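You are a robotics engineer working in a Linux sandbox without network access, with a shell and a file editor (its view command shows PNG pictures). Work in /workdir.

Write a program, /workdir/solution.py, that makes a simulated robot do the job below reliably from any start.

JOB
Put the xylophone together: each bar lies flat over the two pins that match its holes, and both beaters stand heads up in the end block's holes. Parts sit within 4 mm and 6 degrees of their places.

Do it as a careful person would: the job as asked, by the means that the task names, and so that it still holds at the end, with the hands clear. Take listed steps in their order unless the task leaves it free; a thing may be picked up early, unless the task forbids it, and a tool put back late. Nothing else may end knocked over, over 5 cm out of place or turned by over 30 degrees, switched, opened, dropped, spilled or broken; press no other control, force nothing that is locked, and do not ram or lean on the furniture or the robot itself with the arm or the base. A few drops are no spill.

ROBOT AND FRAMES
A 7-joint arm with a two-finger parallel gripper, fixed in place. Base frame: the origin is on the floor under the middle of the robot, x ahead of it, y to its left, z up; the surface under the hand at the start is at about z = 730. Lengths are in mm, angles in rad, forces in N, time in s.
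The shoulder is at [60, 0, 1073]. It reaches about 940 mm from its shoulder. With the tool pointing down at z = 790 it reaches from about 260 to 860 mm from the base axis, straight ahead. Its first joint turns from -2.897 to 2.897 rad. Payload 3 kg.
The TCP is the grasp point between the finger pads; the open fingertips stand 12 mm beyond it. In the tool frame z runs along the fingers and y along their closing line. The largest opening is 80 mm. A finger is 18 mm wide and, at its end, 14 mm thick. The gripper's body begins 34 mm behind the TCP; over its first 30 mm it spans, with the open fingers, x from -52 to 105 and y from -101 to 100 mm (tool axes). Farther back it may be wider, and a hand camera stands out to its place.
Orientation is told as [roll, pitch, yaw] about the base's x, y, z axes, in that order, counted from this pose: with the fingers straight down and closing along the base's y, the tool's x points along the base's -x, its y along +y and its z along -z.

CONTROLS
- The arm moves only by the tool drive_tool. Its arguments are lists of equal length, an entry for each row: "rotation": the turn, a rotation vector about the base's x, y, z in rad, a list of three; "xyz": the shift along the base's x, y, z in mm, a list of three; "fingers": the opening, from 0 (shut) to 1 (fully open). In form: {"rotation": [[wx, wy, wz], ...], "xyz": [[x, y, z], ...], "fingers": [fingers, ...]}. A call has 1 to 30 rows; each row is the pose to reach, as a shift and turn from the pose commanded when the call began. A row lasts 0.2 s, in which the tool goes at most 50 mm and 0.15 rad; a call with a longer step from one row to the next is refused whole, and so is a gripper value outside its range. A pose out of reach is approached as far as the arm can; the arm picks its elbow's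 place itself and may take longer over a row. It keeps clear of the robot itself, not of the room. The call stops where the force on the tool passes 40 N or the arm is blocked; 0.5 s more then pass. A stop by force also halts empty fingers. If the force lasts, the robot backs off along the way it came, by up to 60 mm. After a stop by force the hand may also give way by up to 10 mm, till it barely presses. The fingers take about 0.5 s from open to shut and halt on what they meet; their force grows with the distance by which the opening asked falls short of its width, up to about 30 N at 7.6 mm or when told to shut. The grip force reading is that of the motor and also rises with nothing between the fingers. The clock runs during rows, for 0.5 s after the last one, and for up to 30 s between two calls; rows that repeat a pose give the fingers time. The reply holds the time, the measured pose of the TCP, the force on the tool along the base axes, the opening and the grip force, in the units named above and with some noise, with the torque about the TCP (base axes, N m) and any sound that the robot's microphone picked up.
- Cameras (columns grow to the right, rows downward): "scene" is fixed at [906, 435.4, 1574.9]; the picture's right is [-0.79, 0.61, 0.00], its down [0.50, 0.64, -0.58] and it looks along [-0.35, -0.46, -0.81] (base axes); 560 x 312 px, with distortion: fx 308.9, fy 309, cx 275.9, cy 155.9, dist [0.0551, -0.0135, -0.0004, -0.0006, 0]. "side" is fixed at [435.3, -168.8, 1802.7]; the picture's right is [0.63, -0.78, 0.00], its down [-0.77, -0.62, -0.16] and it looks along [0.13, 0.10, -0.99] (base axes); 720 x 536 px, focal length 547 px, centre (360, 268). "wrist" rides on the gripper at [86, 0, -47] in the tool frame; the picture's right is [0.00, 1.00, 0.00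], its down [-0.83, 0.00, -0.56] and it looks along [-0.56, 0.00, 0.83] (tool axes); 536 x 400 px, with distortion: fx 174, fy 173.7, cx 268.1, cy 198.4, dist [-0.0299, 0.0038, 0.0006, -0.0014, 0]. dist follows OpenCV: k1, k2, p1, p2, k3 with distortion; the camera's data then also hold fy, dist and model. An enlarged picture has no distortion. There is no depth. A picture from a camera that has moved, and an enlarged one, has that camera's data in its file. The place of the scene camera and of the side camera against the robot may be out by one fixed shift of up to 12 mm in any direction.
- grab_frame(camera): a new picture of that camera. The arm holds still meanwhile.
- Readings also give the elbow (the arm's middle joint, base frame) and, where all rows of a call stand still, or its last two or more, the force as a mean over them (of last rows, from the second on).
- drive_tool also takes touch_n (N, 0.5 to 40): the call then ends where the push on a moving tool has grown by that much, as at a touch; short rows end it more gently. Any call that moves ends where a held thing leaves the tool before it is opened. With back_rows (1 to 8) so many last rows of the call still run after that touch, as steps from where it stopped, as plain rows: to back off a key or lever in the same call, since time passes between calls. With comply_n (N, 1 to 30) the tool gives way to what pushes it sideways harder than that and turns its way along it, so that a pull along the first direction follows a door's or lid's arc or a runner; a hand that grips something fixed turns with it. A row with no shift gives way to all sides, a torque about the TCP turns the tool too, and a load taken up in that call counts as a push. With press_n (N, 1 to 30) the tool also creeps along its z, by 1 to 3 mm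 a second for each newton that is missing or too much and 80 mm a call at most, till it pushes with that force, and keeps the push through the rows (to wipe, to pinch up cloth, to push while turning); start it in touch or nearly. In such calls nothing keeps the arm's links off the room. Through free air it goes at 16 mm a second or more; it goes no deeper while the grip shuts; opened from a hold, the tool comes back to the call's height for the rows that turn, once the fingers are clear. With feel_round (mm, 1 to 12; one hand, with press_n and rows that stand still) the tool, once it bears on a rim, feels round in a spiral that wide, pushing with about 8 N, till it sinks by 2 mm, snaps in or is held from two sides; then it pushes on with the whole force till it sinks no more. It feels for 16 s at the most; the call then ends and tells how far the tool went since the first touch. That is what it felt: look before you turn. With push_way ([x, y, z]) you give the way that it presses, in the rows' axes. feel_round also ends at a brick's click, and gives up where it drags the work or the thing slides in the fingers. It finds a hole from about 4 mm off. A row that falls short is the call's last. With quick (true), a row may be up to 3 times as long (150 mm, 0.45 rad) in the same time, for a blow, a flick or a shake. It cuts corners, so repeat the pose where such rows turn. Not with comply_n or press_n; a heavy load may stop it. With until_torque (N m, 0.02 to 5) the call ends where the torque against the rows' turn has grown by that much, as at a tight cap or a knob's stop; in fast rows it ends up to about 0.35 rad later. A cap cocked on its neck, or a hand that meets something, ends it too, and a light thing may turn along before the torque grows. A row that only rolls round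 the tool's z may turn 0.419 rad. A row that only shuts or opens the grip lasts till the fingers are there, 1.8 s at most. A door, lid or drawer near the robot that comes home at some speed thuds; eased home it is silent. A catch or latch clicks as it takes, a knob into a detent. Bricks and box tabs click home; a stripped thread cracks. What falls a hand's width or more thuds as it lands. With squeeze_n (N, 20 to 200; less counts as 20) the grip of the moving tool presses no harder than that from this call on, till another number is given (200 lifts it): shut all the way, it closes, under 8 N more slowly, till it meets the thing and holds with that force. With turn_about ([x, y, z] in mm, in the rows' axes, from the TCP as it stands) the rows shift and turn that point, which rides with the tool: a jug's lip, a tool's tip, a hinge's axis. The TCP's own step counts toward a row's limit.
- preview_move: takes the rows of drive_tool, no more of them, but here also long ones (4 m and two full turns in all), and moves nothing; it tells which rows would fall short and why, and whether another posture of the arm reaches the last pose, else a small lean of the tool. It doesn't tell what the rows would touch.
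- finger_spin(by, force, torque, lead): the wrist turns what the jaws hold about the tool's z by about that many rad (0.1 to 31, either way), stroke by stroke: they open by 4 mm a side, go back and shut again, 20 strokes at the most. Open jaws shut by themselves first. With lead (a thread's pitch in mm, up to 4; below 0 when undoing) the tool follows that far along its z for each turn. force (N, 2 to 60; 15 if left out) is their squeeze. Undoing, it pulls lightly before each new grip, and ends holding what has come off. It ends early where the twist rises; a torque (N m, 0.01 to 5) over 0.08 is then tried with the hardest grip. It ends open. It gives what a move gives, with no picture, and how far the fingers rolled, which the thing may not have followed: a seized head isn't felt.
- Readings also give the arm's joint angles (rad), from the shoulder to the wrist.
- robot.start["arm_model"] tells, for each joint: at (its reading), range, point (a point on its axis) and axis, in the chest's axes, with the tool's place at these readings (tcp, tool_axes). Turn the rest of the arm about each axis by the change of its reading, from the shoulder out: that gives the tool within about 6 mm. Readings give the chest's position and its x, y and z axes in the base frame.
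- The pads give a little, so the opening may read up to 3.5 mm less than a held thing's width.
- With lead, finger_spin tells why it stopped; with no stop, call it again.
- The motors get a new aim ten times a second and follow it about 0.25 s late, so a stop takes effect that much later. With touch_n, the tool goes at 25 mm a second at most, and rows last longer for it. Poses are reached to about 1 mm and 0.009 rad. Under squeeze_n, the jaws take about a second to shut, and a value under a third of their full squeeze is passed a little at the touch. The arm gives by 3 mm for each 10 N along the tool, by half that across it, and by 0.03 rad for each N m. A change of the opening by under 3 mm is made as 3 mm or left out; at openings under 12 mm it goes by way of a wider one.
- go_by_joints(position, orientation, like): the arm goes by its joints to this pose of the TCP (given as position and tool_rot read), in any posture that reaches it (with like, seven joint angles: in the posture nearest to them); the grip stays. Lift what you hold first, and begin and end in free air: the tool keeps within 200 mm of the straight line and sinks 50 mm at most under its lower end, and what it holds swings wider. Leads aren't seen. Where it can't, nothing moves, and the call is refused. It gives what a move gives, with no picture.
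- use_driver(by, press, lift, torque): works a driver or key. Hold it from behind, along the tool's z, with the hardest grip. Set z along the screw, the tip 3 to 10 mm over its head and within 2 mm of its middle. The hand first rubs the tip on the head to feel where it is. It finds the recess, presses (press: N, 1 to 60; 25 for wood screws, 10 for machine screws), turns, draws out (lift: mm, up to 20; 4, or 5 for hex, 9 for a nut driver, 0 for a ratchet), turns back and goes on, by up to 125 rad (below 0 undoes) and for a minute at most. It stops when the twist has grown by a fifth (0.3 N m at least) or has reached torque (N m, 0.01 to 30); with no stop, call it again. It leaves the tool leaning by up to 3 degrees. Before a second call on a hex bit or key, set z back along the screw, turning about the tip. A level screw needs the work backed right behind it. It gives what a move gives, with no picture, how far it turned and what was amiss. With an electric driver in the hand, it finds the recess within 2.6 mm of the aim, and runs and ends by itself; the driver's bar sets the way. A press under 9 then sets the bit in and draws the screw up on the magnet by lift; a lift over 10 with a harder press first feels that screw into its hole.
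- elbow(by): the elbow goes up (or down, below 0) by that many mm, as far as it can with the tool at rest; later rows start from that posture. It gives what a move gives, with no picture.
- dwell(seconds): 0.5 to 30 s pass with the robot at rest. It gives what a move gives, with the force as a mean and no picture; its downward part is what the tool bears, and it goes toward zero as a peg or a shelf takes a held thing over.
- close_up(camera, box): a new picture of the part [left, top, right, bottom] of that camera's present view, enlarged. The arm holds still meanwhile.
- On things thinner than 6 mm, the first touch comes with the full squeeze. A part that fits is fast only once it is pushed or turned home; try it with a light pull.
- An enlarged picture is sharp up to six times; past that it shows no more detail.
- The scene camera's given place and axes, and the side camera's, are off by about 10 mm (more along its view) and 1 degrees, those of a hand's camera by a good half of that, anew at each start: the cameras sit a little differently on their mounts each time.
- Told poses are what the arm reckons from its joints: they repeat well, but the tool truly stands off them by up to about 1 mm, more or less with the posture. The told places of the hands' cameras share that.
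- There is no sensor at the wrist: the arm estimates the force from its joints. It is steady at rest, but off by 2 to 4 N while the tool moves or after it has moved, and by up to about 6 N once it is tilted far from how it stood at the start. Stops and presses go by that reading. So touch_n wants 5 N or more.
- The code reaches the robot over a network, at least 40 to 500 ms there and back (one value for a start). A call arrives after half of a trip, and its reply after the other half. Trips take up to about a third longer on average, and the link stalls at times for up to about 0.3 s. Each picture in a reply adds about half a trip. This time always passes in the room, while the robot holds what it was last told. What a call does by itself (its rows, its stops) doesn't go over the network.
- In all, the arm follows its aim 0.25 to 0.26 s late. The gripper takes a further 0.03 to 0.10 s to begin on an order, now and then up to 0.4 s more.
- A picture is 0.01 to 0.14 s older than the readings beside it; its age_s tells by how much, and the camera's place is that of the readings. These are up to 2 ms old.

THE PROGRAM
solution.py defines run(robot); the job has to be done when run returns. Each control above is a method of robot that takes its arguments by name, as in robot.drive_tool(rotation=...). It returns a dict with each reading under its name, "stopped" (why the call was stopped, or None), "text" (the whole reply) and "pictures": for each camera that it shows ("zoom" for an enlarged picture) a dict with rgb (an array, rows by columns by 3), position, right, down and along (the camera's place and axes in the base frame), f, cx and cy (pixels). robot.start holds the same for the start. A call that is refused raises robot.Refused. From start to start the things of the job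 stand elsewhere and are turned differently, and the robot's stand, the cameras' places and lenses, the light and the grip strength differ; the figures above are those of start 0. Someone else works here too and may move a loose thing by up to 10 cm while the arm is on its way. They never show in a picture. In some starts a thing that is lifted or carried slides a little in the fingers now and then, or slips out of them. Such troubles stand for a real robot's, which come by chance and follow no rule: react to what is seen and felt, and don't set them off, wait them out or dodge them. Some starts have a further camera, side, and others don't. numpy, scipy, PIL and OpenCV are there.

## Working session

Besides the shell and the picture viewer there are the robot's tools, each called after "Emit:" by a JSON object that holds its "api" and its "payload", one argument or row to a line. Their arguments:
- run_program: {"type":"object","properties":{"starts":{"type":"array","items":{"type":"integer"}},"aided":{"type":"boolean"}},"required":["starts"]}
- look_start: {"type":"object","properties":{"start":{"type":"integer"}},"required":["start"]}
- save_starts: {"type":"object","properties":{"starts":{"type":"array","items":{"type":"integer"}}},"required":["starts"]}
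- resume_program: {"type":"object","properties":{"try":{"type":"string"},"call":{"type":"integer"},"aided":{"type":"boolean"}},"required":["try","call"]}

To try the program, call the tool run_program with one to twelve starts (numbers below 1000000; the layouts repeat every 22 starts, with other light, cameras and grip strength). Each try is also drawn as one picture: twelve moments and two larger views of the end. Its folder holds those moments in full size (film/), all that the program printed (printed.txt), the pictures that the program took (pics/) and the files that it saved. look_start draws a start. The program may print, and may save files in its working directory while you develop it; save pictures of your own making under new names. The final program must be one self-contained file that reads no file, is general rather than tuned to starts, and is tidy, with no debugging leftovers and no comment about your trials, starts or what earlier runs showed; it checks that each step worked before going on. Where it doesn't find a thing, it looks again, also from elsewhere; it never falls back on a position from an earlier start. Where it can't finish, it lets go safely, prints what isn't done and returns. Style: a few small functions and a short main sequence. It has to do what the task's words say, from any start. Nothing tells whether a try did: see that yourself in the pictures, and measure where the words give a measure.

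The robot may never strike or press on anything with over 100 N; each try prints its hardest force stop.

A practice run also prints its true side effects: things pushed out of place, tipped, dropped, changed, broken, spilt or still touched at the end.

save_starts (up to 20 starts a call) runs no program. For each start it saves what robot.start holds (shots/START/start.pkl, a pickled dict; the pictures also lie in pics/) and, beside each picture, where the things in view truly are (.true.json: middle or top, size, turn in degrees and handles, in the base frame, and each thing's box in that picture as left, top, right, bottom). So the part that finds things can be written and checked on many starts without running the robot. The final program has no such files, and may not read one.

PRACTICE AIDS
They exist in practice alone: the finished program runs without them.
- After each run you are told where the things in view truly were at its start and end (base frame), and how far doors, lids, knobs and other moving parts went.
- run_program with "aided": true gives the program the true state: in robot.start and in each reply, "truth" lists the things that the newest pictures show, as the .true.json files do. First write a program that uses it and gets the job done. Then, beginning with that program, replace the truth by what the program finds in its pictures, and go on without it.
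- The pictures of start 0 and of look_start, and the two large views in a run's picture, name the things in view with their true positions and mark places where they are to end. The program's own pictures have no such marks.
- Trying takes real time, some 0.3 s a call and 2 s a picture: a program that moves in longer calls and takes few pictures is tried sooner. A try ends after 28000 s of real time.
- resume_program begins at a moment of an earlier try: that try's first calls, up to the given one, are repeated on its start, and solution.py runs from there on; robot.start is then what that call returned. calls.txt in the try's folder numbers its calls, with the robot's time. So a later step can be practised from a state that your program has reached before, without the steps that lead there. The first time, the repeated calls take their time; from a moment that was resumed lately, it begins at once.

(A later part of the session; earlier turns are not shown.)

```bash
cd /workdir && cat src/c_vision.py
```

```text
# ---------------------------------------------------------------- seeing

ANY_WAY, ROLLED = [20, 20, 20, 20, 20, 20], [20, 20, 20, 10, 0, 20]
FLAT, SHIFTED = [20, 20, 0, 0, 0, 20], [20, 20, 0, 0, 0, 0]


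def camera_pose(picture):
    axes = np.array([picture["right"], picture["down"], picture["along"]], float).T
    return pose(picture["position"], Rotation.from_matrix(axes).as_matrix())


class View:
    """An undistorted picture, its camera's pose, and the boxes that may block the sight."""

    def __init__(self, picture, camera, hand=None, screens=()):
        self.rgb = cv2.GaussianBlur(np.float32(picture["rgb"]), (0, 0), 0.7)
        self.f, self.centre = picture["f"], np.array([picture["cx"], picture["cy"]])
        self.camera, self.hand, self.screens = camera, hand, list(screens)

    def behind(self, screens):
        other = copy(self)
        other.screens = self.screens + screens
        return other

    def pixels(self, points):
        local = apply(inv(self.camera), points)
        return np.float32(local[..., :2] / np.maximum(local[..., 2:], 1e-3) * self.f + self.centre)

    def colours(self, points):
        return cv2.remap(self.rgb, self.pixels(points).clip(-1, 9999), None, cv2.INTER_LINEAR,
                         borderMode=cv2.BORDER_REPLICATE)

    def sees(self, points):
        pixels = self.pixels(points)
        seen = ((pixels > 2) & (pixels < np.array(self.rgb.shape[1::-1]) - 3)).all(-1)
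        for box in self.screens:
            seen &= ~box.hides(self.camera[:3, 3], points)
        return seen


def edge_strength(model, colours, inside, blur):
    """How much each step of the colour profiles looks like the way out of the model."""
    def slope(values):
        return gaussian_filter1d(values, blur, axis=1, order=1, mode="nearest") * 2.5 * blur

    strength = norm(slope(colours), axis=-1) / (colours.mean((1, 2))[:, None] + 30)
    for kind, tone in ((DARK, darkness), (OWN, model.tone)):
        rows = inside == kind
        if rows.any():
            fall = maximum_filter1d(-slope(tone(colours[rows])), 2 * int(2 * blur) + 1, axis=1)
            strength[rows] *= np.clip((0.25 if kind == OWN else 0) + 3 * fall, 0, 1)
    return strength


def match(view, model, where, reach):
    """Seeks each outline sample's edge up to `reach` mm to either side.

    Gives the samples in sight, the edges as planes through the camera, and which were found.
    """
    eye = view.camera[:3, 3]
    rows = model.outline(apply(inv(where), eye))
    rows = rows[view.sees(apply(where, rows[:, :3]))]
    if len(rows) == 0:
        return rows, np.zeros((0, 3)), np.zeros(0, bool)
    places = apply(where, rows[:, :3])
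    along, out = rows[:, 3:6] @ where[:3, :3].T, rows[:, 6:9] @ where[:3, :3].T
    across = unit(np.cross(along, places - eye))
    across *= np.sign((across * out).sum(1))[:, None]
    pixel = np.median(norm(places - eye, axis=1)) / view.f
    offsets = np.linspace(-1, 1, 49) * (reach + 2 * pixel)
    spacing = offsets[1] - offsets[0]
    profile = places[:, None] + offsets[:, None] * across[:, None]
    colours = np.mean([view.colours(profile + s * along[:, None]) for s in (-0.5, 0, 0.5)], axis=0)
    strength = edge_strength(model, colours, rows[:, 9], max(0.6 * pixel / spacing, 1.2))
    peaks = (strength >= np.roll(strength, 1, 1)) & (strength > np.roll(strength, -1, 1))
    merit = (peaks * np.sqrt(strength) * np.exp(-0.5 * (offsets / reach) ** 2))[:, 2:-2]
    best, index = merit.argmax(1) + 2, np.arange(len(rows))
    before, peak, after = (strength[index, best + k] for k in (-1, 0, 1))
    shift = np.clip((after - before) / (2 * (2 * peak - before - after) + 1e-9), -1, 1)
    edges = places + (offsets[best] + shift * spacing)[:, None] * across
    planes = unit(np.cross(along, edges - eye)) @ view.camera[:3, :3]
    return rows, planes, (merit.max(1) > 0) & (peak > 0.05)


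def misfit(rows, planes, in_camera):
    return (apply(in_camera, rows[:, :3]) * planes).sum(1)


def fit(views, model, start, freedom, within, pivot=np.zeros(3)):
    """Moves the model onto edges up to `within` mm away; gives its pose and the agreement."""
    freedom, six = np.asarray(freedom, float), np.zeros(6)
    free = freedom > 0

    def moved():
        return start @ about(pivot, step(six))

    def errors(values):
        six[free] = values
        where = moved()
        return np.concatenate([misfit(rows[ok], planes[ok], inv(view.camera) @ where)
                               for view, (rows, planes, ok) in zip(views, matches)]
                              + [0.5 * values / freedom[free]])

    for reach in [reach for reach in (10, 6, 4, 2.5, 1.5, 1) if reach <= within]:
        matches = [match(view, model, moved(), reach) for view in views]
        if sum(ok.sum() for _, _, ok in matches) < 25:
            return start, 0.0
        six[free] = least_squares(errors, six[free], loss="cauchy", f_scale=reach / 4, max_nfev=15).x
    return moved(), agreement(views, model, moved())


def agreement(views, model, where):
    """From 0 to 1, how well the pictures show the model at that pose."""
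    hits, seen, colours = [], [], []
    for view in views:
        rows, planes, ok = match(view, model, where, 1.5)
        if len(rows):
            allowed = max(0.7, 0.6 * norm((view.camera - where)[:3, 3]) / view.f)
            hits.append(ok & (abs(misfit(rows, planes, inv(view.camera) @ where)) < allowed))
            seen.append(rows)
            colours.append(view.colours(apply(where, rows[None, :, :3] - 3 * rows[:, 6:9]))[0])
    if sum(map(len, hits)) < 50:
        return 0.0
    return float(model.score(*map(np.concatenate, (hits, seen, colours))))


def plan_maps(view, model, middle, half):
    """The picture as seen from above at one height: the model's tone, and the edges' directions."""
    ticks = np.arange(-half, half + 1) * model.grain
    grid = np.dstack(np.meshgrid(ticks, ticks) + (np.zeros((len(ticks),) * 2),)) + middle
    rgb = view.colours(grid)
    seen = cv2.erode(np.float32(view.sees(grid)), np.ones((3, 3)))
    logs = np.log(rgb + 20)
    dx, dy = (cv2.Sobel(logs, cv2.CV_32F, *order, scale=1 / 8) for order in ((1, 0), (0, 1)))
    total = (dx * dx + dy * dy).sum(-1) + 0.004
    tone = np.float32(model.tone(rgb))
    if not isinstance(model, Bar):
        tone = np.tanh(1.5 * (tone - cv2.blur(tone, (21, 21))))
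    maps = np.dstack([tone, (dx * dx - dy * dy).sum(-1) / total, (2 * dx * dy).sum(-1) / total])
    return cv2.GaussianBlur(maps * seen[..., None], (0, 0), 0.8)


def template(model, rows, yaw, half):
    """What plan_maps should show where the outline `rows` lies turned by yaw."""
    places, out = rows[:, :3] @ turn(yaw * Z).T, unit((rows[:, 6:9] @ turn(yaw * Z).T)[:, :2])
    toned = rows[:, 9] == (DARK if isinstance(model, Frame) else OWN)
    angle = 2 * np.arctan2(out[:, 1], out[:, 0])
    picture = np.zeros((2 * half + 1, 2 * half + 1, 3), np.float32)
    marks = [(0, -3.5, toned / toned.sum()), (0, 4, -0.5 * toned / toned.sum()),
             (1, 0, np.cos(angle) / len(rows)), (2, 0, np.sin(angle) / len(rows))]
    for channel, offset, weights in marks:
        u, v = np.rint((places[:, :2] + offset * out) / model.grain + half).astype(int).T
        np.add.at(picture[..., channel], (v, u), weights)
    return picture


def search(view, model, middle, radius, heights, lying=np.eye(4), count=4):
    """The likeliest level poses of the model within `radius` of a place, best first."""
    rows = model.outline(apply(inv(lying), 1e4 * Z))
    rows = np.c_[apply(lying, rows[:, :3]), rows[:, 3:6], rows[:, 6:9] @ lying[:3, :3].T, rows[:, 9]]
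    half, room = int((norm(rows[:, :2], axis=1).max() + 6) / model.grain) + 1, int(radius / model.grain)
    maps = [plan_maps(view, model, np.r_[middle[:2], z + model.face], half + room) for z in heights]
    peaks = []
    for yaw in model.turns:
        pattern = template(model, rows, yaw, half)
        for z, plan in zip(heights, maps):
            scores = cv2.matchTemplate(plan, pattern, cv2.TM_CCORR)
            for _ in range(2):
                _, score, _, spot = cv2.minMaxLoc(scores)
                peaks.append((score, *(middle[:2] + (np.array(spot) - room) * model.grain), z, yaw))
                cv2.circle(scores, spot, int(30 / model.grain), -9, -1)
    chosen = []
    for _, x, y, z, yaw in sorted(peaks, reverse=True):
        guess = pose([x, y, z], turn(yaw * Z)) @ lying
        if all(norm((guess - other)[:2, 3]) > 15 or guess[:3, 0] @ other[:3, 0] < 0.9
               for other in chosen):
            chosen.append(guess)
            if len(chosen) == count:
                break
    return chosen


def best(fits):
    return max(fits, key=lambda found: found[1])


def spot(view, model, middle, radius, heights, freedom, count=3):
    """Searches the picture; gives the pose that fits best, and its agreement."""
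    return best(fit([view], model, guess, freedom, 10)
                for guess in search(view, model, middle, radius, heights, count=count))


def fit_level(view, part, start, within=10):
    start = levelled(start)
    return fit([view], part, start, np.r_[20, 20, 20, 20 * abs(start[2, :3]).round()], within)


def lookalikes(view, where, fars, slants):
    """Poses, nearer or farther and more or less slanted, that look much the same in the view."""
    sight = unit((where - view.camera)[:3, 3])
    across = unit(np.cross(sight, where[:3, 0]))
    return [pose(where[:3, 3] + far * sight, turn(slant * across) @ where[:3, :3])
            for far, slant in product(fars, slants)]


def fit_resting(view, part, guess):
    """Fits a part that lies level. A side that shows as a mere sliver may pass for a slight roll."""
    where, score = best(fit_level(view, part, start, within) for within in (10, 4)
                        for start in lookalikes(view, guess, (0, -20, 20), [0]))
    return where, max(score, fit([view], part, where, ROLLED, 2.5)[1])


def fit_slanted(views, view, part, guess):
    """Fits a part that may lie anyhow, from a guess that was made in one of the views."""
    return best(fit(views, part, start, part.loose, 6)
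                for start in lookalikes(view, guess, range(-24, 25, 12), (0, -0.2, 0.2)))


def solve_mount(views, frame, sightings, mount):
    """Finds the hand camera's mount and the frame's pose from views of the frame.

    `sightings` are the frame's poses as each view alone has them.
    """
    middle = np.median([where[:3, 3] for where in sightings], axis=0)
    start = pose(middle, turn(heading(np.sum([where[:3, 0] for where in sightings], axis=0)) * Z))
    values = np.zeros(10)

    def result(values):
        return mount @ step(values[:6]), start @ step(np.r_[values[6:9], 0, 0, values[9]])

    for reach in (1.5, 2, 1.5, 1):
        matches = [match(view, frame, where, reach) for view, where in zip(views, sightings)]

        def errors(values):
            camera, where = result(values)
            return np.concatenate([misfit(rows[ok], planes[ok], inv(view.hand @ camera) @ where)
                                   for view, (rows, planes, ok) in zip(views, matches)])

        if not values.any():
            values = least_squares(errors, values, loss="soft_l1").x
        values = least_squares(errors, values, loss="cauchy", f_scale=0.5).x
        camera, where = result(values)
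        sightings = [where] * len(views)
        for view in views:
            view.camera = view.hand @ camera
    return camera, where
```

```bash
cd /workdir && cat src/d_arm.py && sed -n 1,330p src/e_job.py
```

```text
# ---------------------------------------------------------------- moving

def attitude(yaw, lean=(0, 0, 0)):
    """Tool axes: fingers down, turned by yaw, then leaned by a level rotation vector."""
    return turn(lean) @ turn(yaw * Z) @ FINGERS_DOWN


def wrist_turn(hand):
    """The pose as place, yaw and lean; the yaw is the one within the last joint's range."""
    sideways = np.cross(-Z, hand[:3, 2])
    lean = unit(sideways) * np.arctan2(norm(sideways), -hand[2, 2])
    yaw = heading(-turn(-lean) @ hand[:3, 0])
    middle = heading(hand[:3, 3] - SHOULDER) + np.pi / 4
    return np.r_[hand[:3, 3], middle + wrap(yaw - middle), lean]


def stretch(hand):
    """How far the arm would have to stretch, in mm, beyond what it does with ease."""
    wrist = apply(hand, -207 * Z) - SHOULDER
    along = wrist @ hand[:3, 2]
    return np.hypot(along, norm(wrist - along * hand[:3, 2]) - 88) - 711


def path(start, goal, stride):
    """Poses from start to goal, at most `stride` mm (or that many 300ths of a radian) apart."""
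    a, b = wrist_turn(start), wrist_turn(goal)
    count = int(max(norm(b[:3] - a[:3]), 300 * (abs(b[3] - a[3]) + norm(b[4:] - a[4:]))) / stride) + 1
    return [pose(q[:3], attitude(q[3], q[4:])) for q in np.linspace(a, b, count + 1)[1:]]


@lru_cache
def hand_hull(opening):
    """Points on the fingers and, with room to spare, on the body, camera and wrist."""
    bulk = [Box((72, 212, 76), pose([0, 0, -69])), Box((165, 56, 56), pose([26, 0, -59])),
            Box((110, 110, 130), pose([0, 0, -165]))]
    return np.vstack([surface_points(hand_boxes(opening)[1:], 3), surface_points(bulk, 9)])


class Arm:
    """The robot's controls in terms of absolute poses."""

    def __init__(self, robot):
        self.robot, self.state = robot, robot.start
        self.aim, self.opening = self.hand, 80.0
        self.lens = robot.start["pictures"]["wrist"]
        self.mount = inv(self.hand) @ camera_pose(self.lens)

    @property
    def hand(self):
        axes = Rotation.from_euler("xyz", self.state["tool_rot"]).as_matrix() @ FINGERS_DOWN
        return pose(self.state["position"], axes)

    @property
    def width(self):
        return self.state["gripper_width"]

    def drive(self, poses, **options):
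        """Runs through the poses; gives False if the arm was stopped or fell short."""
        for first in range(0, len(poses), 20):
            rows = poses[first:first + 20]
            try:
                self.state = self.robot.drive_tool(
                    xyz=[(row - self.aim)[:3, 3].tolist() for row in rows],
                    rotation=[turn_between(self.aim, row).tolist() for row in rows],
                    fingers=[self.opening / 80] * len(rows), **options)
            except self.robot.Refused:
                return False
            if self.state["stopped"] or "out of reach" in self.state["text"]:
                self.aim = self.hand
                return False
            # The reckoned aim is drawn toward the measured pose, so that it cannot drift.
            last = rows[-1]
            self.aim = pose(0.7 * last[:3, 3] + 0.3 * self.hand[:3, 3],
                            turn(0.3 * turn_between(last, self.hand)) @ last[:3, :3])
        return True

    def move(self, *goals, stride=30):
        poses = [self.aim]
        for goal in goals:
            poses += path(poses[-1], goal, stride)
        if not self.drive(poses[1:] + poses[-1:]):
            raise Trouble(self.state["stopped"] or "a pose is out of reach")

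    def feel_to(self, goal, stride=4, force=7):
        """Goes toward the goal till something is touched; gives the way that is left."""
        self.drive(path(self.aim, goal, stride) + [goal], touch_n=force)
        return norm((goal - self.hand)[:3, 3])

    def feel_round(self):
        """Presses down, and feels in a spiral for a hole to sink into."""
        self.drive([self.aim] * 2, press_n=9, feel_round=4, push_way=[0, 0, -1])
        self.aim = self.hand

    def back_off(self, by):
        """Draws the hand back along the fingers, as far as it will go."""
        self.drive(path(self.aim, self.aim @ pose(-by * Z), 12))

    def grip(self, opening):
        self.opening = float(min(opening, 80))
        self.drive([self.aim] * 3)

    def wait(self, seconds):
        self.state = self.robot.dwell(seconds=seconds)

    @property
    def twisted(self):
        """Whether the upper arm has rolled over, which costs accuracy and reach."""
        return abs(self.state["joint angles"][2]) > 1.5

    def untwist(self):
        """Takes the usual posture, with the hand where it is; that has to be high in free air."""
        usual = [heading(self.hand[:3, 3] - SHOULDER), 0.3, 0, 1.8, 0, 1.0, 0]
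        with suppress(self.robot.Refused):
            self.state = self.robot.go_by_joints(
                position=self.state["position"], orientation=self.state["tool_rot"], like=usual)
        self.aim = self.hand

    def facing(self, target, axes, distance, angle=0.35):
        """The hand's pose that has the target that far from the camera, leaned to stay in reach."""
        seen_at = self.mount[:3, 3] + distance * np.array([-np.sin(angle), 0, np.cos(angle)])
        outward = unit(np.cross(target - SHOULDER, Z))
        for lean in np.arange(0, 1.0, 0.05):
            leaned = turn(lean * outward) @ axes
            hand = pose(target - leaned @ seen_at, leaned)
            if stretch(hand) < -10:
                break
        return hand

    def look(self, points=None):
        """A picture of the hand camera, enlarged to the points if they are given."""
        height, width = self.lens["rgb"].shape[:2]
        size = np.array([width, height])
        low, high = np.zeros(2), size
        if points is not None:
            pixels = View(self.lens, self.hand @ self.mount).pixels(points).clip(0, size)
            middle = (pixels.min(0) + pixels.max(0)) / 2
            half = size / 2 * np.clip((np.ptp(pixels, axis=0) + 24) / size, 0.2, 1).max()
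            middle = middle.clip(half, size - half)
            low, high = middle - half, middle + half
        box = [int(round(edge)) for edge in (*low, *high)]
        picture = self.robot.close_up(camera="wrist", box=box)["pictures"]["zoom"]
        hand = self.hand
        own = [box.at(hand) for box in hand_boxes(self.width)]
        return View(picture, hand @ self.mount, hand, own)

    def look_from_room(self, camera):
        height, width = self.robot.start["pictures"][camera]["rgb"].shape[:2]
        picture = self.robot.close_up(camera=camera, box=[0, 0, width, height])["pictures"]["zoom"]
        return View(picture, camera_pose(picture))



# ---------------------------------------------------------------- the workplace

CAMERAS = "side", "scene", "wrist"
# Views for the calibration: how far along the frame, the hand's yaw and lean, the camera's distance.
CALIBRATION = [(-70, 1.57, 0 * X, 160), (-80, 0, 0.5 * X, 180), (-80, 0, 0 * X, 140),
               (0, 0, -0.45 * Y, 200), (0, 0, 0.35 * Y, 180), (80, 0, 0 * X, 140),
               (80, 0, -0.5 * X, 180), (70, -1.57, 0 * X, 160)]
# Views for the survey: places round the frame, and the hand's yaw.
SURVEY = [(0, 290, 0), (0, -290, 0), (0, 0, 0), (120, -290, 0.5), (120, 0, 0), (120, 260, -0.5),
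          (-170, 260, 0.5), (-170, 0, 0), (-170, -290, -0.5)]
# The board round the frame. What stands in the room beyond it is not known, so the hand keeps near it.
BOARD = Box((300, 800, 12), pose([-20, 0, -6]))
LEEWAY = 95


class Bench:
    """The arm, what is known of the things, and the ways to look at them and get to them."""

    def __init__(self, robot):
        self.arm, self.frame = Arm(robot), Frame()
        self.bars, self.beaters = [Bar(*row) for row in BARS], [Beater(), Beater()]
        self.parts = self.bars + self.beaters
        self.board = None
        self.homes = {}                             # where the parts lay before they were taken
        self.held, self.hold = None, None           # the part in the hand, and its pose there
        self.taken, self.misses = [], []            # the parts as grasped; grasps that failed since
        self.strays = set()                         # the parts that have had a mishap
        self.done = set()                           # the parts that were seen in their seats

    def solids(self, *but):
        return [box.at(thing.where) for thing in [self.frame] + self.parts
                if thing.where is not None and thing not in (self.held, *but) for box in thing.boxes]

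    def obstacles(self, *but):
        supports = [box.at(home) for part, home in self.homes.items() for box in part.supports]
        return self.solids(*but) + supports + [self.board]

    def gaps(self, hand, opening, *but):
        """The hand's distances to the table, to the workplace's limits, and to each thing."""
        points = apply(hand, hand_hull(round(opening)))
        on_board = apply(inv(self.board.where), points)
        yield on_board[:, 2].min() + BOARD.half[2]
        yield BOARD.half[1] + LEEWAY - abs(on_board[:, 1]).max()
        for box in sorted(self.obstacles(*but), key=lambda box: box.distance(hand[:3, 3])):
            yield box.distance(points).min()

    def has_room(self, hand, opening, least, *but):
        return all(gap > least for gap in self.gaps(hand, opening, *but))

    def space(self, part, where):
        """How far from the part's long axis, at that pose, are the things that it does not lie over."""
        axis = apply(where, np.outer(np.linspace(-1, 1, 41), part.boxes[0].half * X))
        return min([box.distance(axis).min() for box in self.obstacles(part)
                    if surface_points([box], 900)[:, 2].max() > axis[:, 2].min() - 2], default=np.inf)

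    def travel(self, goal):
        """Goes to the goal, over everything that is in the way."""
        arm, points = self.arm, hand_hull(80)[::5]
        if arm.twisted and not self.held:
            high = pose(apply(self.board.where, 300 * Z), attitude(heading(self.board.where[:3, 0])))
            arm.move(raised(arm.aim, (high - arm.aim)[2, 3]), high)
            arm.untwist()
        if self.held:
            points = np.vstack([points, apply(self.hold, surface_points(self.held.boxes))])
        posts = [part.where[:3, 3] for part in self.beaters if part in self.frame.fitted]
        rows, height = [arm.aim] + path(arm.aim, goal, 35), 0
        for row in rows:
            swept = apply(row, points)
            least = np.full(len(swept), self.frame.where[2, 3] + Frame.PIN_TOP + 12)
            for post in posts:
                least[norm((swept - post)[:, :2], axis=1) < 25] = post[2] + Beater.LENGTH / 2 + 15
            if (least > swept[:, 2]).any():
                height = max(height, row[2, 3] + (least - swept[:, 2]).max())
        arm.move(*[raised(row, max(height - row[2, 3], 0)) for row in rows], goal, stride=42)

    def face(self, place, yaw=0.0, distance=300):
        """Brings the camera over a place, or as near to that as the workplace allows."""
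        board = self.board.where
        place = apply(board, apply(inv(board), place).clip([-280, -330, -10], [200, 330, 100]))
        goal = self.arm.facing(place, attitude(heading(board[:3, 0]) + yaw), distance, 0.4)
        lifts = (lift for lift in range(0, 150, 10) if self.has_room(raised(goal, lift), 80, 20))
        self.travel(raised(goal, next(lifts, 150)))

    def past_parts(self, view):
        """The view without what the held part and the loose ones cover."""
        held = [box.at(view.hand @ self.hold) for box in self.held.boxes] if self.held else []
        return view.behind(held + self.solids(self.frame, *self.frame.fitted))

    # The frame

    def find_frame(self):
        """Takes hints from every camera in turn and looks at each from above."""
        arm, frame = self.arm, self.frame
        heights = TABLE + np.array([0, 12, 24])
        for camera in [name for name in CAMERAS if name in arm.robot.start["pictures"]]:
            view = arm.look() if camera == "wrist" else arm.look_from_room(camera)
            for hint in search(view, frame, SHOULDER + 300 * X, 700, heights[1:2], count=2):
                place, start = apply(hint, frame.face * Z), arm.aim
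                over = arm.facing(place, attitude(heading(place - SHOULDER)), 300, 0.4)
                if arm.feel_to(over, stride=20, force=12) < 5:
                    where, score = spot(arm.look(), frame, place, 130, heights, ANY_WAY)
                    if score > frame.sure:
                        frame.where = levelled(where)
                        self.board = BOARD.at(frame.where)
                        return
                arm.move(start)
        raise Trouble("it is not to be seen")

    def calibrate(self):
        """Looks at the frame from many sides, to learn how the camera sits on the hand."""
        arm, frame = self.arm, self.frame
        views, sightings = [], []
        for y, yaw, lean, distance in CALIBRATION:
            axes = attitude(heading(frame.where[:3, 0]) + yaw, frame.where[:3, :3] @ lean)
            self.travel(arm.facing(apply(frame.where, [0, y, frame.FELT]), axes, distance))
            view = arm.look(corners(frame))
            heights = frame.where[2, 3] + np.array([-15, 0, 15])
            where, score = spot(view, frame, frame.where[:3, 3], 45, heights, ANY_WAY)
            if score > frame.sure:
                views.append(view)
                sightings.append(where)
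        if len(views) < 6:
            raise Trouble("too few views show it")
        mount, where = solve_mount(views, frame, sightings, arm.mount)
        if min(agreement([view], frame, where) for view in views) < frame.sure - 0.1:
            raise Trouble("its views disagree")
        arm.mount, frame.where, self.board = mount, where, BOARD.at(where)

    def move_frame(self, found, sure):
        """Takes over a new pose of the frame if it is sure enough."""
        where, score = found
        if score > sure:
            self.frame.where = where
            for part in self.frame.fitted:
                part.where = where @ part.seat
        return score > sure

    def see_frame(self, view):
        frame = self.frame
        return self.move_frame(fit([self.past_parts(view)], frame, frame.where, FLAT, 4), frame.sure)

    def find_frame_again(self):
        frame = self.frame
        for yaw in (0, 0.6, -0.6):
            self.face(apply(frame.where, frame.face * Z), yaw, 250)
            view, place = self.past_parts(self.arm.look()), frame.where[:3, 3]
            if self.see_frame(view) or self.move_frame(
                    spot(view, frame, place, 150, place[2:], FLAT, 6), frame.sure):
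                return
        raise Trouble("the frame is lost")

    # The parts

    def off_seat(self, part, where):
        """How far that pose is from the part's seat, in its middle or by its slant."""
        if part.seat is None:
            return np.inf
        off = inv(self.frame.where @ part.seat) @ where
        return max(norm(off[:3, 3]), 50 * norm(off[1:3, 0]))

    def count_in(self, part):
        """From now on the part is taken to be in its seat, and to move with the frame."""
        self.frame.fitted.add(part)
        part.where = self.frame.where @ part.seat

    def may_lie(self, part, where):
        """Whether the part can be at that pose: resting on the bench, and not where its twin is."""
        twins = [other.where for other in self.parts
                 if other.name == part.name and other is not part and other.where is not None]
        return (abs(where[2, 0]) < 0.75 and -18 < (where - self.frame.where)[2, 3] < 85
                and self.board.distance(where[:3, 3]) < 200
                and all(norm((where - twin) @ [*Beater.BALL, 1]) > 15 for twin in twins))

    def candidates(self, part, view, middle, radius, thorough):
        """What in the picture may be the part, best first; if `thorough`, lying anyhow and anywhere."""
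        heights = self.frame.where[2, 3] + np.array([-2, 15, 32, 50, 70] if thorough else [15])
        guesses = [guess for lying in (part.rests if thorough else part.rests[:1])
                   for guess in search(view, part, middle, radius, heights, lying)]
        fits = [fit_level(view, part, guess) for guess in guesses]
        if thorough:
            fits += [fit([view], part, guess, part.loose, 6) for guess in guesses]
        chosen = []
        for where, score in sorted(fits, key=lambda found: -found[1]):
            new = all(norm((where - other)[:3, 3]) > 8 for other, _ in chosen)
            if new and self.may_lie(part, where):
                chosen.append((where, score))
        return chosen

    def move_part(self, part, fits, refit):
        """Takes over the best of some fitted poses of the part if it is sure enough.

        As colours can be alike in the shade, `refit` tries the next longer and shorter bar there.
        """
        where, score = best((where, score * self.may_lie(part, where)) for where, score in fits)
        rivals = [bar for bar in self.bars if part in self.bars and 0 < abs(bar.length - part.length) < 10]
        if score < part.sure or any(refit(rival, where)[1] > score for rival in rivals):
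            return False
        part.where = where
        self.frame.fitted.discard(part)
        if self.off_seat(part, where) < part.slack:
            self.count_in(part)
        elif part not in self.taken:
            self.homes[part] = levelled(where)
        return True

    def confirm(self, part, guess):
        """Looks closely, from where the hand is, whether the part lies level near the guess."""
        view = self.arm.look(apply(guess, 1.2 * surface_points(part.boxes, 400)))
        return self.move_part(part, [fit_resting(view, part, guess)], partial(fit_resting, view))

    def look_round(self, part, guess):
        """Seeks the part from nearer and from three sides, as one view leaves its slant unsure."""
        views, guesses, place = [], [], guess[:3, 3]
        for yaw in (0, -1.3, 1.3):
            self.face(place, yaw, 190)
            view = self.arm.look(around(place, 120))
            found = [where for where, score in self.candidates(part, view, place, 100, True)
                     if score > 0.7 * part.sure]
            if found and not views:
                place = found[0][:3, 3]
            elif not views:
                return False
            views.append(view.behind(self.solids(part)))
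            guesses += [(view, where) for where in found[:2]]
        fits = [fit_slanted(views, view, part, where) for view, where in guesses]
        return self.move_part(part, fits, partial(fit_slanted, views, views[0]))

    def see_part(self, part, view, middle, thorough):
        """Searches the picture for the part, and looks closely at what may be it."""
        return any((self.look_round if thorough else self.confirm)(part, where) for where, score
                   in self.candidates(part, view, middle, 210, thorough)[:3] if score > 0.6 * part.sure)

    def survey(self, parts, places, thorough=True):
        """Looks from place after place till the parts are found; gives those that are not."""
        for x, y, yaw in places:
            if parts:
                place = apply(self.frame.where, [x, y, 15])
                self.face(place, yaw)
                view = self.arm.look(around(place, 200))
                parts = [part for part in parts if not self.see_part(part, view, place, thorough)]
        return parts

    def find_again(self, part):
        """Searches round the place where the part was, then everywhere."""
        places = [] if part.where is None else [
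            (*(inv(self.frame.where) @ part.where)[:2, 3], yaw) for yaw in (0, 0.8)]
        if part not in self.frame.fitted:
            part.where = None
        if self.survey([part], places + SURVEY):
            raise Impasse("it is not to be seen")

    def see_neighbours(self, part):
        """After a grasp has failed, looks whether the loose parts near by still lie where they did."""
        for other in self.parts:
            if (self.misses and other is not part and other not in self.frame.fitted
                    and other.where is not None and norm((other.where - self.misses[-1])[:3, 3]) < 120):
                with suppress(Trouble):
                    self.find_again(other)

    def see_in_hand(self, *views):
        """Measures how the held part sits in the fingers, where it may have slid."""
        part, hand = self.held, views[0].hand
        fits = [fit(views, part, hand @ self.hold, part.gripped, 4)]
        if fits[0][1] < part.sure + 0.1:
            slides = [hand @ pose([x, 0, z], turn(angle * Y)) @ self.hold for x, z, angle
                      in product(range(-24, 25, 4), range(-6, 7, 3), np.arange(-0.4, 0.41, 0.05))]
            slides.sort(key=lambda slid: -agreement(views[:1], part, slid))
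            fits += [fit(views, part, slid, part.gripped, 2.5) for slid in slides[:6]]
        where, score = best(fits)
        if score < part.sure:
            raise Trouble("it is not seen in the hand")
        self.hold = inv(hand) @ where

    def see_in_seat(self, part):
        """How far from its seat the part is seen from where the hand is; infinite if it is not."""
        frame = self.frame
        screens = self.solids(part, frame) + [box.at(frame.where) for box in frame.ends]
        view = self.arm.look(corners(part)).behind(screens)
        starts = [part.where @ about(part.pivot, pose(axes=turn(lean))) for lean in part.leans]
        where, score = best(fit([view], part, start, part.seated, 4, part.pivot) for start in starts)
        otherwise = fit([view], part, where, part.loose, 6)
        if otherwise[1] > score + 0.1:
            where, score = otherwise
        return self.off_seat(part, where) if score > part.sure_seated else np.inf


# ---------------------------------------------------------------- picking up

def either_way(*values):
    return sorted({sign * value for value in values for sign in (-1, 1)})


# The grasps to choose from: ways round, shifts from the grip point, the hand's pitches and rolls,
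# how deep the fingertips bite and the room between them. First come those that fit a part for
# its seat, then any that will get it back on a rack.
ROUGH = ((1, -1), either_way(0, 14, 28, 42, 56, 70), either_way(0, 0.25, 0.5, 0.75),
         either_way(0, 0.12, 0.24, 0.36))
GRASPS = {Bar: [((1, -1), either_way(0, 14, 28, 42), np.arange(-6, 7) * 0.06, [], [9], (18, 8)),
                (*ROUGH, (9, 6, 3.5), (14, 6))],
          Beater: [([1], range(-24, 17, 8), [0], np.arange(-11, 12) * 0.04, (11, 9, 7), [9]),
                   (*ROUGH, (9, 6, 3), (12, 6))]}


def grasps(part, ways, shifts, pitches, rolls, bites, rooms):
    """Ways to take a part across its long axis, as (cost, the hand's pose, the opening)."""
    along = part.where[:3, 0]
    across = unit(np.cross(along, Z))
    for way in ways:
        upright = np.c_[way * along, way * across, np.cross(along, across)]
        face = upright.T @ part.where[:3, 1]
        square = wrap(4 * heading(face[1:])) / 4 if isinstance(part, Bar) else 0
        for roll, pitch in product({square, *rolls}, pitches):
            axes = upright @ turn(roll * X)
            width, shoulder = part.section(axes)
            for shift, bite, room in product(shifts, bites, rooms):
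                if abs(part.grip + shift) < part.boxes[0].half[0] - 4:
                    tips = apply(part.where, (part.grip + shift) * X) + (bite - shoulder) * axes[:, 2]
                    cost = 60 * (abs(pitch) + abs(roll - square)) + abs(shift) - 3 * bite - room
                    yield cost, pose(tips, axes @ turn(pitch * Y)) @ pose(-FINGERTIP * Z), width + room


def awkwardness(bench, hand):
    """It grows as the joints near their limits and the camera sticks out from the bench."""
    twist = wrist_turn(hand)[3] - heading(hand[:3, 3] - SHOULDER) - np.pi / 4
    return (50 * max(abs(twist) - 2.5, 0) + 5 * max(stretch(hand) + 2, 0)
            + 0.03 * norm(apply(inv(bench.frame.where) @ hand, 100 * X)))


def choose(bench, options, *but):
```

```bash
cd /workdir && sed -n 331,700p src/e_job.py; cat devtail.py; cat ed1.py
```

```text
    """Of some (cost, the hand's pose, the opening), the best that is in reach and has room."""
    options = [option for option in options if stretch(option[1]) < 5]
    options.sort(key=lambda option: option[0] + awkwardness(bench, option[1]))
    for _, hand, opening in options:
        if bench.has_room(hand, opening, 0.8, *but):
            return hand, opening
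    return None


def plan_grasp(bench, part):
    """Gives the hand's pose and sets the opening. A stray that has no room is drawn clear."""
    for choices in GRASPS[type(part)]:
        untried = [option for option in grasps(part, *choices)
                   if all(norm((option[1] - miss)[:2, 3]) > 6 for miss in bench.misses)]
        chosen = choose(bench, untried, part)
        if chosen:
            grasp, bench.arm.opening = chosen
            return grasp
    if part in bench.strays:
        draw_clear(bench, part)
    raise Trouble("it lies too near to something")


def ways_out(bench, part):
    """The shifts that the part can make freely, as (the space it gains, the shift)."""
    least = min(bench.space(part, part.where), part.WIDTH / 2) - 2
    for angle, far in product(np.arange(16) * np.pi / 8, (35, 70)):
        shift = turn(angle * Z) @ part.where[:3, 0] * [far, far, 0]
        steps = [pose(shift * share) @ part.where for share in np.arange(1, 8) / 7]
        if all(bench.space(part, where) > least for where in steps):
            middle = steps[-1][:3, 3]
            from_frame = min(box.at(bench.frame.where).distance(middle) for box in bench.frame.wood)
            yield (min(from_frame, 60) + min(bench.space(part, steps[-1]), 35)
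                   - bench.board.distance(middle)), shift


def draw_clear(bench, part):
    """Presses the shut fingers on the part and slides it into the open."""
    arm, along = bench.arm, part.where[:3, 0]
    presses, yaws = [], np.arange(4) * np.pi / 2
    for shift, yaw, lean in product(either_way(0, 20, 40), yaws, either_way(0, 0.25, 0.5)):
        top = apply(part.where, (part.grip + shift) * X) + (part.THICK / 2 + 9 * abs(lean)) * Z
        hand = pose(top, attitude(heading(along) + yaw) @ turn(lean * Y)) @ pose(-FINGERTIP * Z)
        presses.append((60 * abs(lean) + abs(shift) / 2, hand, 0))
    hand, _ = choose(bench, presses, part) or (None, 0)
    ways = [] if hand is None else [
        (shift, gain) for gain, shift in ways_out(bench, part)
        if stretch(pose(shift) @ hand) < 5 and bench.has_room(pose(shift) @ hand, 0, 0.8, part)]
    if not ways:
        raise Impasse("there is no room to take it")
    arm.opening = 0
    bench.travel(raised(hand, 20))
    arm.feel_to(raised(hand, -6), stride=2, force=5)
    arm.drive(path(arm.aim, pose(best(ways)[0]) @ arm.aim, 4), press_n=7, push_way=[0, 0, -1])
    arm.aim = arm.hand
    arm.move(raised(arm.aim, 40), stride=10)


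def hover_over(bench, part):
    """Goes over the part till it is seen from there to lie as planned; gives the grasp."""
    grasp = plan_grasp(bench, part)
    for _ in range(3):
        bench.travel(raised(grasp, 65))
        if not bench.confirm(part, part.where):
            raise Trouble("it is not where it was")
        planned, grasp = grasp, plan_grasp(bench, part)
        if norm((grasp - planned)[:3], axis=0) @ [60, 60, 0, 1] < 25:
            return grasp
    bench.travel(raised(grasp, 65))
    return grasp


def take_hold(bench, part, grasp):
    """Shuts the fingers on the part, once the hand has got to the grasp."""
    arm = bench.arm
    reached = arm.feel_to(grasp) < 4
    if reached:
        arm.grip(0)
    if not (reached and part.widths[0] < arm.width < part.widths[1]):
        bench.misses.append(grasp)
        raise Trouble("the fingers do not get hold of it")
    # The fingers square the part up. A bar's x is counted away from the camera.
    hold = inv(grasp) @ part.where
    along = unit(hold[:3, 0] * [1, 0, 1]) * (-np.sign(hold[0, 0]) if isinstance(part, Bar) else 1)
    bench.held, bench.hold = part, pose(hold[:3, 3] * [1, 0, 1], np.c_[along, Y, np.cross(along, Y)])
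    if isinstance(part, Bar):
        roll = wrap(2 * heading(hold[:3, 1] @ bench.hold[:3, 1:3])) / 2
        if arm.width < part.THICK + 2:
            roll = np.copysign(np.pi / 2, roll)
        bench.hold = bench.hold @ pose(axes=turn(roll * (abs(roll) > 0.1) * X))
    bench.frame.fitted.discard(part)
    bench.taken, bench.misses = bench.taken + [part], []


def pick_up(bench, part):
    arm = bench.arm
    if part in bench.strays:
        grasp = plan_grasp(bench, part)
        bench.travel(raised(grasp, 65))
    else:
        grasp = hover_over(bench, part)
    arm.move(grasp @ pose(-24 * Z))
    take_hold(bench, part, grasp)
    arm.move(raised(grasp, 50), stride=12)


def put_back(bench):
    """Sets the held part down on a free rack; a bar on its edge is tipped over by its top."""
    arm, part, hold = bench.arm, bench.held, bench.hold
    on_edge, pitch = abs(hold[1, 1]) < 0.5, np.arctan(hold[2, 0] / hold[0, 0])
    middle = apply(hold, part.grip * X) + 19 * on_edge * Y
    options = []
    racks = [home for owner, home in bench.homes.items() if owner in bench.bars]
    for rack, yaw, lift in product(racks, (0, np.pi), range(-2, 20, 2)):
        axes = attitude(heading(rack[:3, 0]) + yaw) @ turn(pitch * Y)
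        hand = pose(rack[:3, 3] + lift * Z - axes @ middle, axes)
        if bench.space(part, rack) > 30:
            options.append((5 * lift + abs(norm(rack[:2, 3]) - 620) / 4, hand, arm.width + 14))
    hand, _ = choose(bench, options) or (None, 0)
    if hand is None:
        raise Trouble("there is no place for it")
    bench.travel(raised(hand, 25))
    arm.feel_to(hand, stride=2, force=5)
    if on_edge:
        arm.grip(50)
        top = raised(arm.aim, 21 - hold[2, 3])
        arm.move(top, top @ pose(17 * Y), raised(top @ pose(40 * Y), 2), stride=3)


# ---------------------------------------------------------------- putting in

def hand_for(bench, seat, lift=0.0):
    """The hand's pose that has the held part `lift` mm over a seat."""
    return raised(bench.frame.where @ seat, lift) @ inv(bench.hold)


def let_go(bench, opening):
    bench.arm.grip(opening)
    bench.count_in(bench.held)
    bench.held = None


def line_up(bench, seat, lift, look):
    """Brings the held part `lift` mm over a seat; `look` measures both from there."""
    ends = surface_points(bench.held.boxes, 400)
    for _ in range(5):
        bench.travel(hand_for(bench, seat, lift))
        if not look():
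            bench.find_frame_again()
        elif abs(apply((bench.arm.hand - hand_for(bench, seat, lift)) @ bench.hold, ends)).max() < 4:
            return
    raise Trouble("it does not line up")


def seat_bar(bench, bar):
    """Lowers the bar over the pins that match its holes, as far as the fingers have room."""
    arm, pins = bench.arm, Frame.PIN_TOP - Frame.FELT

    def look():
        view = arm.look()
        bench.see_in_hand(view)
        return bench.see_frame(view)

    if bench.hold[1, 1] < 0.999 or abs(bench.hold[2, 0]) > 0.4 or abs(arm.width - bar.WIDTH + 1) > 2:
        raise Trouble("it is held askew")
    over = raised(bench.frame.where @ bar.seat, pins + 12)
    if bench.space(bar, over) < bar.THICK / 2 or not bench.has_room(over @ inv(bench.hold), 32, 2):
        raise Impasse("there is no room over its pins")
    line_up(bench, bar.seat, pins + 12, look)
    short = next((gap for gap in np.arange(0.5, 15, 0.5)
                  if bench.has_room(hand_for(bench, bar.seat, gap), 32, 0.8)), 15)
    arm.move(hand_for(bench, bar.seat, pins + 4), stride=5)
    if arm.feel_to(hand_for(bench, bar.seat, short), stride=2) + short > 16 or arm.width < 3:
        raise Trouble("it does not go over the pins")
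    let_go(bench, 32)
    arm.move(raised(arm.aim, 70), stride=15)


def turn_seat(bench, beater, lifts):
    """Turns the beater's seat about its axis, so that the hand has room and reach at these heights."""
    seats = []
    for angle in np.radians(np.arange(10, 175, 5)):
        seat = pose(beater.seat[:3, 3], turn(angle * Z) @ UPRIGHT)
        hand = hand_for(bench, seat)
        room = min(min(bench.gaps(raised(hand, lift), 22, beater)) for lift in lifts)
        strain = max(stretch(hand @ pose(-50 * Z)) + 10, 0)
        seats.append((seat, min(room, 6) - 0.2 * strain - abs(angle - 0.95)))
    beater.seat = best(seats)[0]


def sink_beater(bench, beater, lift):
    """Lowers the beater from `lift` mm to the bottom of its hole, and leaves it to come to rest."""
    arm = bench.arm

    def way_left():
        return (arm.hand - hand_for(bench, beater.seat))[2, 3]

    arm.move(hand_for(bench, beater.seat, lift), stride=4)
    arm.feel_to(hand_for(bench, beater.seat, -4), stride=1.2)
    if way_left() > 6 and arm.width > 3:
        arm.feel_round()
    if way_left() > 6 or arm.width < 3:
        raise Trouble("it does not go into the hole")
    let_go(bench, 22)
    arm.back_off(50)
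    arm.wait(3)


def stand_beater(bench, beater):
    """Stands the held beater, head up, in its hole in the end block."""
    arm, frame = bench.arm, bench.frame
    hole, depth = np.r_[beater.seat[:2, 3], frame.BLOCK_TOP], frame.HOLE_DEPTH

    def look():
        view = arm.look(apply(frame.where, hole + 18 * np.vstack([np.eye(3), -np.eye(3)])))
        bench.see_in_hand(arm.look(), view)
        found = fit([bench.past_parts(view)], Hole(hole), frame.where, SHIFTED, 4)
        return bench.move_frame(found, Hole.sure)

    if bench.hold[0, 0] < 0.99 or not -35 < bench.hold[0, 3] < 12 or bench.hold[2, 3] > 7:
        raise Trouble("it is held askew")
    # It is carried low and level toward the end block, and raised upright only there.
    along = apply(inv(frame.where), arm.aim[:3, 3])[1]
    near = apply(frame.where, [0, np.clip(along, -260, 0), frame.PIN_TOP + 30])
    bench.travel(pose(near, attitude(heading(-arm.aim[:3, 0]))))
    turn_seat(bench, beater, (0, depth + 20))
    # From a little aside and behind, the camera sees the hole between the palm and the pads.
    for gap in (38, 10):
        (above, aside, ahead), tip = arm.mount[:3, 3], apply(bench.hold, beater.TIP)
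        back = max(ahead + (-22 - ahead) * (above + gap - tip[0]) / above - tip[2], 5)
        line_up(bench, beater.seat @ pose([0, -np.copysign(11, aside), -back]), depth + gap, look)
    arm.move(hand_for(bench, beater.seat, depth + 10), stride=4)
    sink_beater(bench, beater, depth + 4)


def straighten(bench, beater):
    """Stands a beater up anew for as long as it comes to rest at the full play of its hole."""
    arm = bench.arm
    for _ in range(8):
        bench.hold, arm.opening = pose(-15 * X), 22
        turn_seat(bench, beater, [0])
        grasp = hand_for(bench, beater.seat)
        bench.travel(grasp @ pose(-50 * Z))
        if not beater.LEANING < bench.see_in_seat(beater) < beater.slack:
            return
        take_hold(bench, beater, grasp)
        arm.move(raised(grasp, 3), stride=2)
        bench.see_in_hand(arm.look())
        sink_beater(bench, beater, 3)
    raise Trouble("it keeps leaning")


def check(bench, part):
    """Makes sure, from more than one place if need be, that the part sits well in its seat."""
    off = bench.see_in_seat(part)
    for yaw in (0, 0.7, -0.7):
        if off > part.slack:
            bench.face(part.where[:3, 3], yaw, 180)
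            bench.see_frame(bench.arm.look())
            off = bench.see_in_seat(part)
    if off > part.slack:
        bench.find_again(part)
    elif isinstance(part, Beater) and off > part.LEANING:
        straighten(bench, part)
    if part not in bench.frame.fitted:
        raise Trouble("it is not in its seat")


# ---------------------------------------------------------------- the job

def recover(bench):
    """Gets the hand empty and clear after a mishap."""
    arm, part = bench.arm, bench.held
    if part:
        arm.grip(0)
        if arm.width > 3:
            try:
                arm.drive(path(arm.aim, raised(arm.aim, 35), 10))
                put_back(bench)
            except Trouble:
                if arm.width > 3:
                    arm.feel_to(raised(arm.aim, TABLE - arm.aim[2, 3]))
        bench.held, part.where = None, arm.hand @ bench.hold
        if norm((part.where - bench.frame.where @ part.seat)[:2, 3]) < 4:
            bench.count_in(part)
    if arm.aim[2, 3] < bench.frame.where[2, 3] + 160:
        arm.grip(arm.opening or arm.width + 14)
        arm.back_off(50)
    arm.wait(2)


def fit_part(bench, part):
    """Takes one part to its seat, starting over from wherever a mishap leaves it."""
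    fitted = bench.frame.fitted
    for _ in range(7):
        try:
            if part not in fitted and (part in bench.strays or part.where is None):
                bench.see_neighbours(part)
                bench.find_again(part)
            if part not in fitted:
                pick_up(bench, part)
                (seat_bar if isinstance(part, Bar) else stand_beater)(bench, part)
            check(bench, part)
            bench.done.add(part)
            return
        except Trouble as trouble:
            print(f"{part.name}: {trouble}")
            bench.strays.add(part)
            recover(bench)
            if isinstance(trouble, Impasse):
                return


def get_bearings(bench):
    """Finds the frame, calibrates the camera on it, and finds the parts."""
    for _ in range(3):
        try:
            bench.find_frame()
            bench.calibrate()
            bench.survey(bench.survey(bench.parts, SURVEY[:2], thorough=False), SURVEY)
            return
        except Trouble as trouble:
            print(f"frame: {trouble}")
    raise Trouble("the frame cannot be measured")


def share_out_holes(bench):
    """The beater that is nearer to the robot goes first, and into the farther hole."""
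    bench.beaters.sort(
        key=lambda part: np.inf if part.where is None else norm(part.where[:3, 3] - SHOULDER))
    holes = sorted(Frame.HOLES, key=lambda hole: -norm(apply(bench.frame.where, hole) - SHOULDER))
    for beater, hole in zip(bench.beaters, holes):
        beater.seat = pose(hole + (Beater.LENGTH / 2 - Frame.HOLE_DEPTH) * Z, UPRIGHT)


def assemble(bench):
    # Every other bar goes first: with no neighbours yet, it can be lowered right onto the felt.
    bars = bench.bars[::2] + bench.bars[1::2]
    for part in 2 * bars + 2 * bench.beaters:
        if part not in bench.done:
            fit_part(bench, part)


def inspect(bench):
    """Goes over all parts again and mends what is amiss, till none has had to be touched."""
    for _ in range(3):
        grasps = len(bench.taken)
        bench.done.clear()
        bench.find_frame_again()
        for part in bench.parts:
            fit_part(bench, part)
        if len(bench.taken) == grasps:
            return


def run(robot):
    bench = Bench(robot)
    try:
        get_bearings(bench)
        share_out_holes(bench)
        assemble(bench)
        inspect(bench)
    except Trouble as trouble:
        print(trouble)
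    undone = [part.name for part in bench.parts if part not in bench.done]
    print("not done: " + ", ".join(undone) if undone else "the xylophone is together")


# ======== development only
import pickle, traceback, sys
_run, _fit, _LOG = run, fit, []
def _d(T): return ' '.join(f'{x:.1f}' for x in np.r_[T[:3,3],np.degrees(heading(T[:3,0])),np.degrees(np.arcsin(np.clip(T[2,0],-1,1))),np.degrees(np.arcsin(np.clip(T[2,1],-1,1)))])
_OUT=[]
def _say(*a): _OUT.append(' '.join(map(str,a)))
def fit(views, model, start, freedom, within, *k):
    T,a=_fit(views,model,start,freedom,within,*k); who=sys._getframe(1).f_code.co_name
    if who not in('<listcomp>','spot','<genexpr>','fit_loose','fit_level','look_round','candidates','fit_resting'):
        extra=''
        if who=='see_in_hand': extra='hand '+_d(inv(views[0].hand)@T)
        _say(f'    {who} {model.name} {a:.2f} [{_d(T)}] moved [{_d(inv(start)@T)}]',extra)
    return T,a
_spot=spot
def spot(*a,**k):
    T,s=_spot(*a,**k); _say(f'    spot {a[1].name} {s:.2f} [{_d(T)}]'); return T,s
_solve=solve_mount
def solve_mount(*a):
    m,F=_solve(*a); _say('    MOUNT',np.round(m[:3,3],2).tolist(),Rotation.from_matrix(m[:3,:3]).as_rotvec().round(5).tolist()); _say('    FRAME',_d(F),[round(agreement([v],a[1],F),2) for v in a[0]]); return m,F
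_mp=Bench.move_part
def _move_part(s,p,fits,f):
    w,sc=best(fits); r=_mp(s,p,fits,f)
    _say('    ROUND' if f.func is fit_slanted else '    CONF',p.name,r,f'{sc:.2f}',_d(w))
    return r
Bench.move_part=_move_part
_th=take_hold
def take_hold(b,p,g):
    _say('    GRASP',_d(inv(g)@p.where),'lean',np.round(g[:3,2],2).tolist(),'open',round(b.arm.opening)); _th(b,p,g); _say('    HOLD',_d(b.hold))
_print=print
def print(*a): _say('!!',*a); _print(*a)
class _R:
    def __init__(s,r): s.r=r; s.start=r.start; s.Refused=r.Refused; s.truth={}
    def __getattr__(s,n):
        def call(**k):
            r=getattr(s.r,n)(**k); q=dict(r)
            if 'pictures' in q: q['pictures']={c:dict(p,rgb=cv2.imencode('.png',p['rgb'])[1]) for c,p in q['pictures'].items()}
            _LOG.append((n,k,q)); f=sys._getframe(1); st=[]
            while f and len(st)<4:
                if f.f_code.co_name not in('drive','look','run'): st.append(f.f_code.co_name)
                f=f.f_back
            if n=='close_up':
                _say(len(_LOG),'look','<'.join(st[:3]),round(r['pictures']['zoom']['f']))
                for t in r.get('truth') or []:
                    key=t['name']; v=(t.get('centre'),t.get('yaw'),t.get('tilt'))
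                    if v not in s.truth.setdefault(key,[]): s.truth[key].append(v); _say('       TRUE',key,*v)
            else: _say(len(_LOG),n,'<'.join(st[:3]),len(k.get('xyz',[])),'t',r.get('time'),r.get('position'),r.get('contact_force'),'w',r.get('gripper_width'),'q',np.round(r.get('joint angles',[]),1).tolist(),(r['stopped'] or '')[:90],'REACH' if 'out of reach' in r['text'] else '',*[l for l in r['text'].split('\n') if 'sound' in l or 'heard' in l or 'feel_round' in k and ('fe' in l or 'sank' in l)])
            return r
        return call
def run(robot):
    try: _run(_R(robot))
    except Exception: print(traceback.format_exc())
    finally:
        if 'Replay' not in type(robot).__name__:
            open('trace.txt','w').write('\n'.join(_OUT)+'\n'); pickle.dump((robot.start,_LOG),open('log.pkl','wb'))
import re
def sub(f, a, b, n=1):
    s=open(f).read(); assert s.count(a)>=1, (f,a); assert n!=1 or s.count(a)==1,(f,a,s.count(a)); open(f,'w').write(s.replace(a,b))
def between(f, a, b, new):
    s=open(f).read(); i=s.index(a); j=s.index(b,i) if b else len(s); open(f,'w').write(s[:i]+new+s[j:])
```

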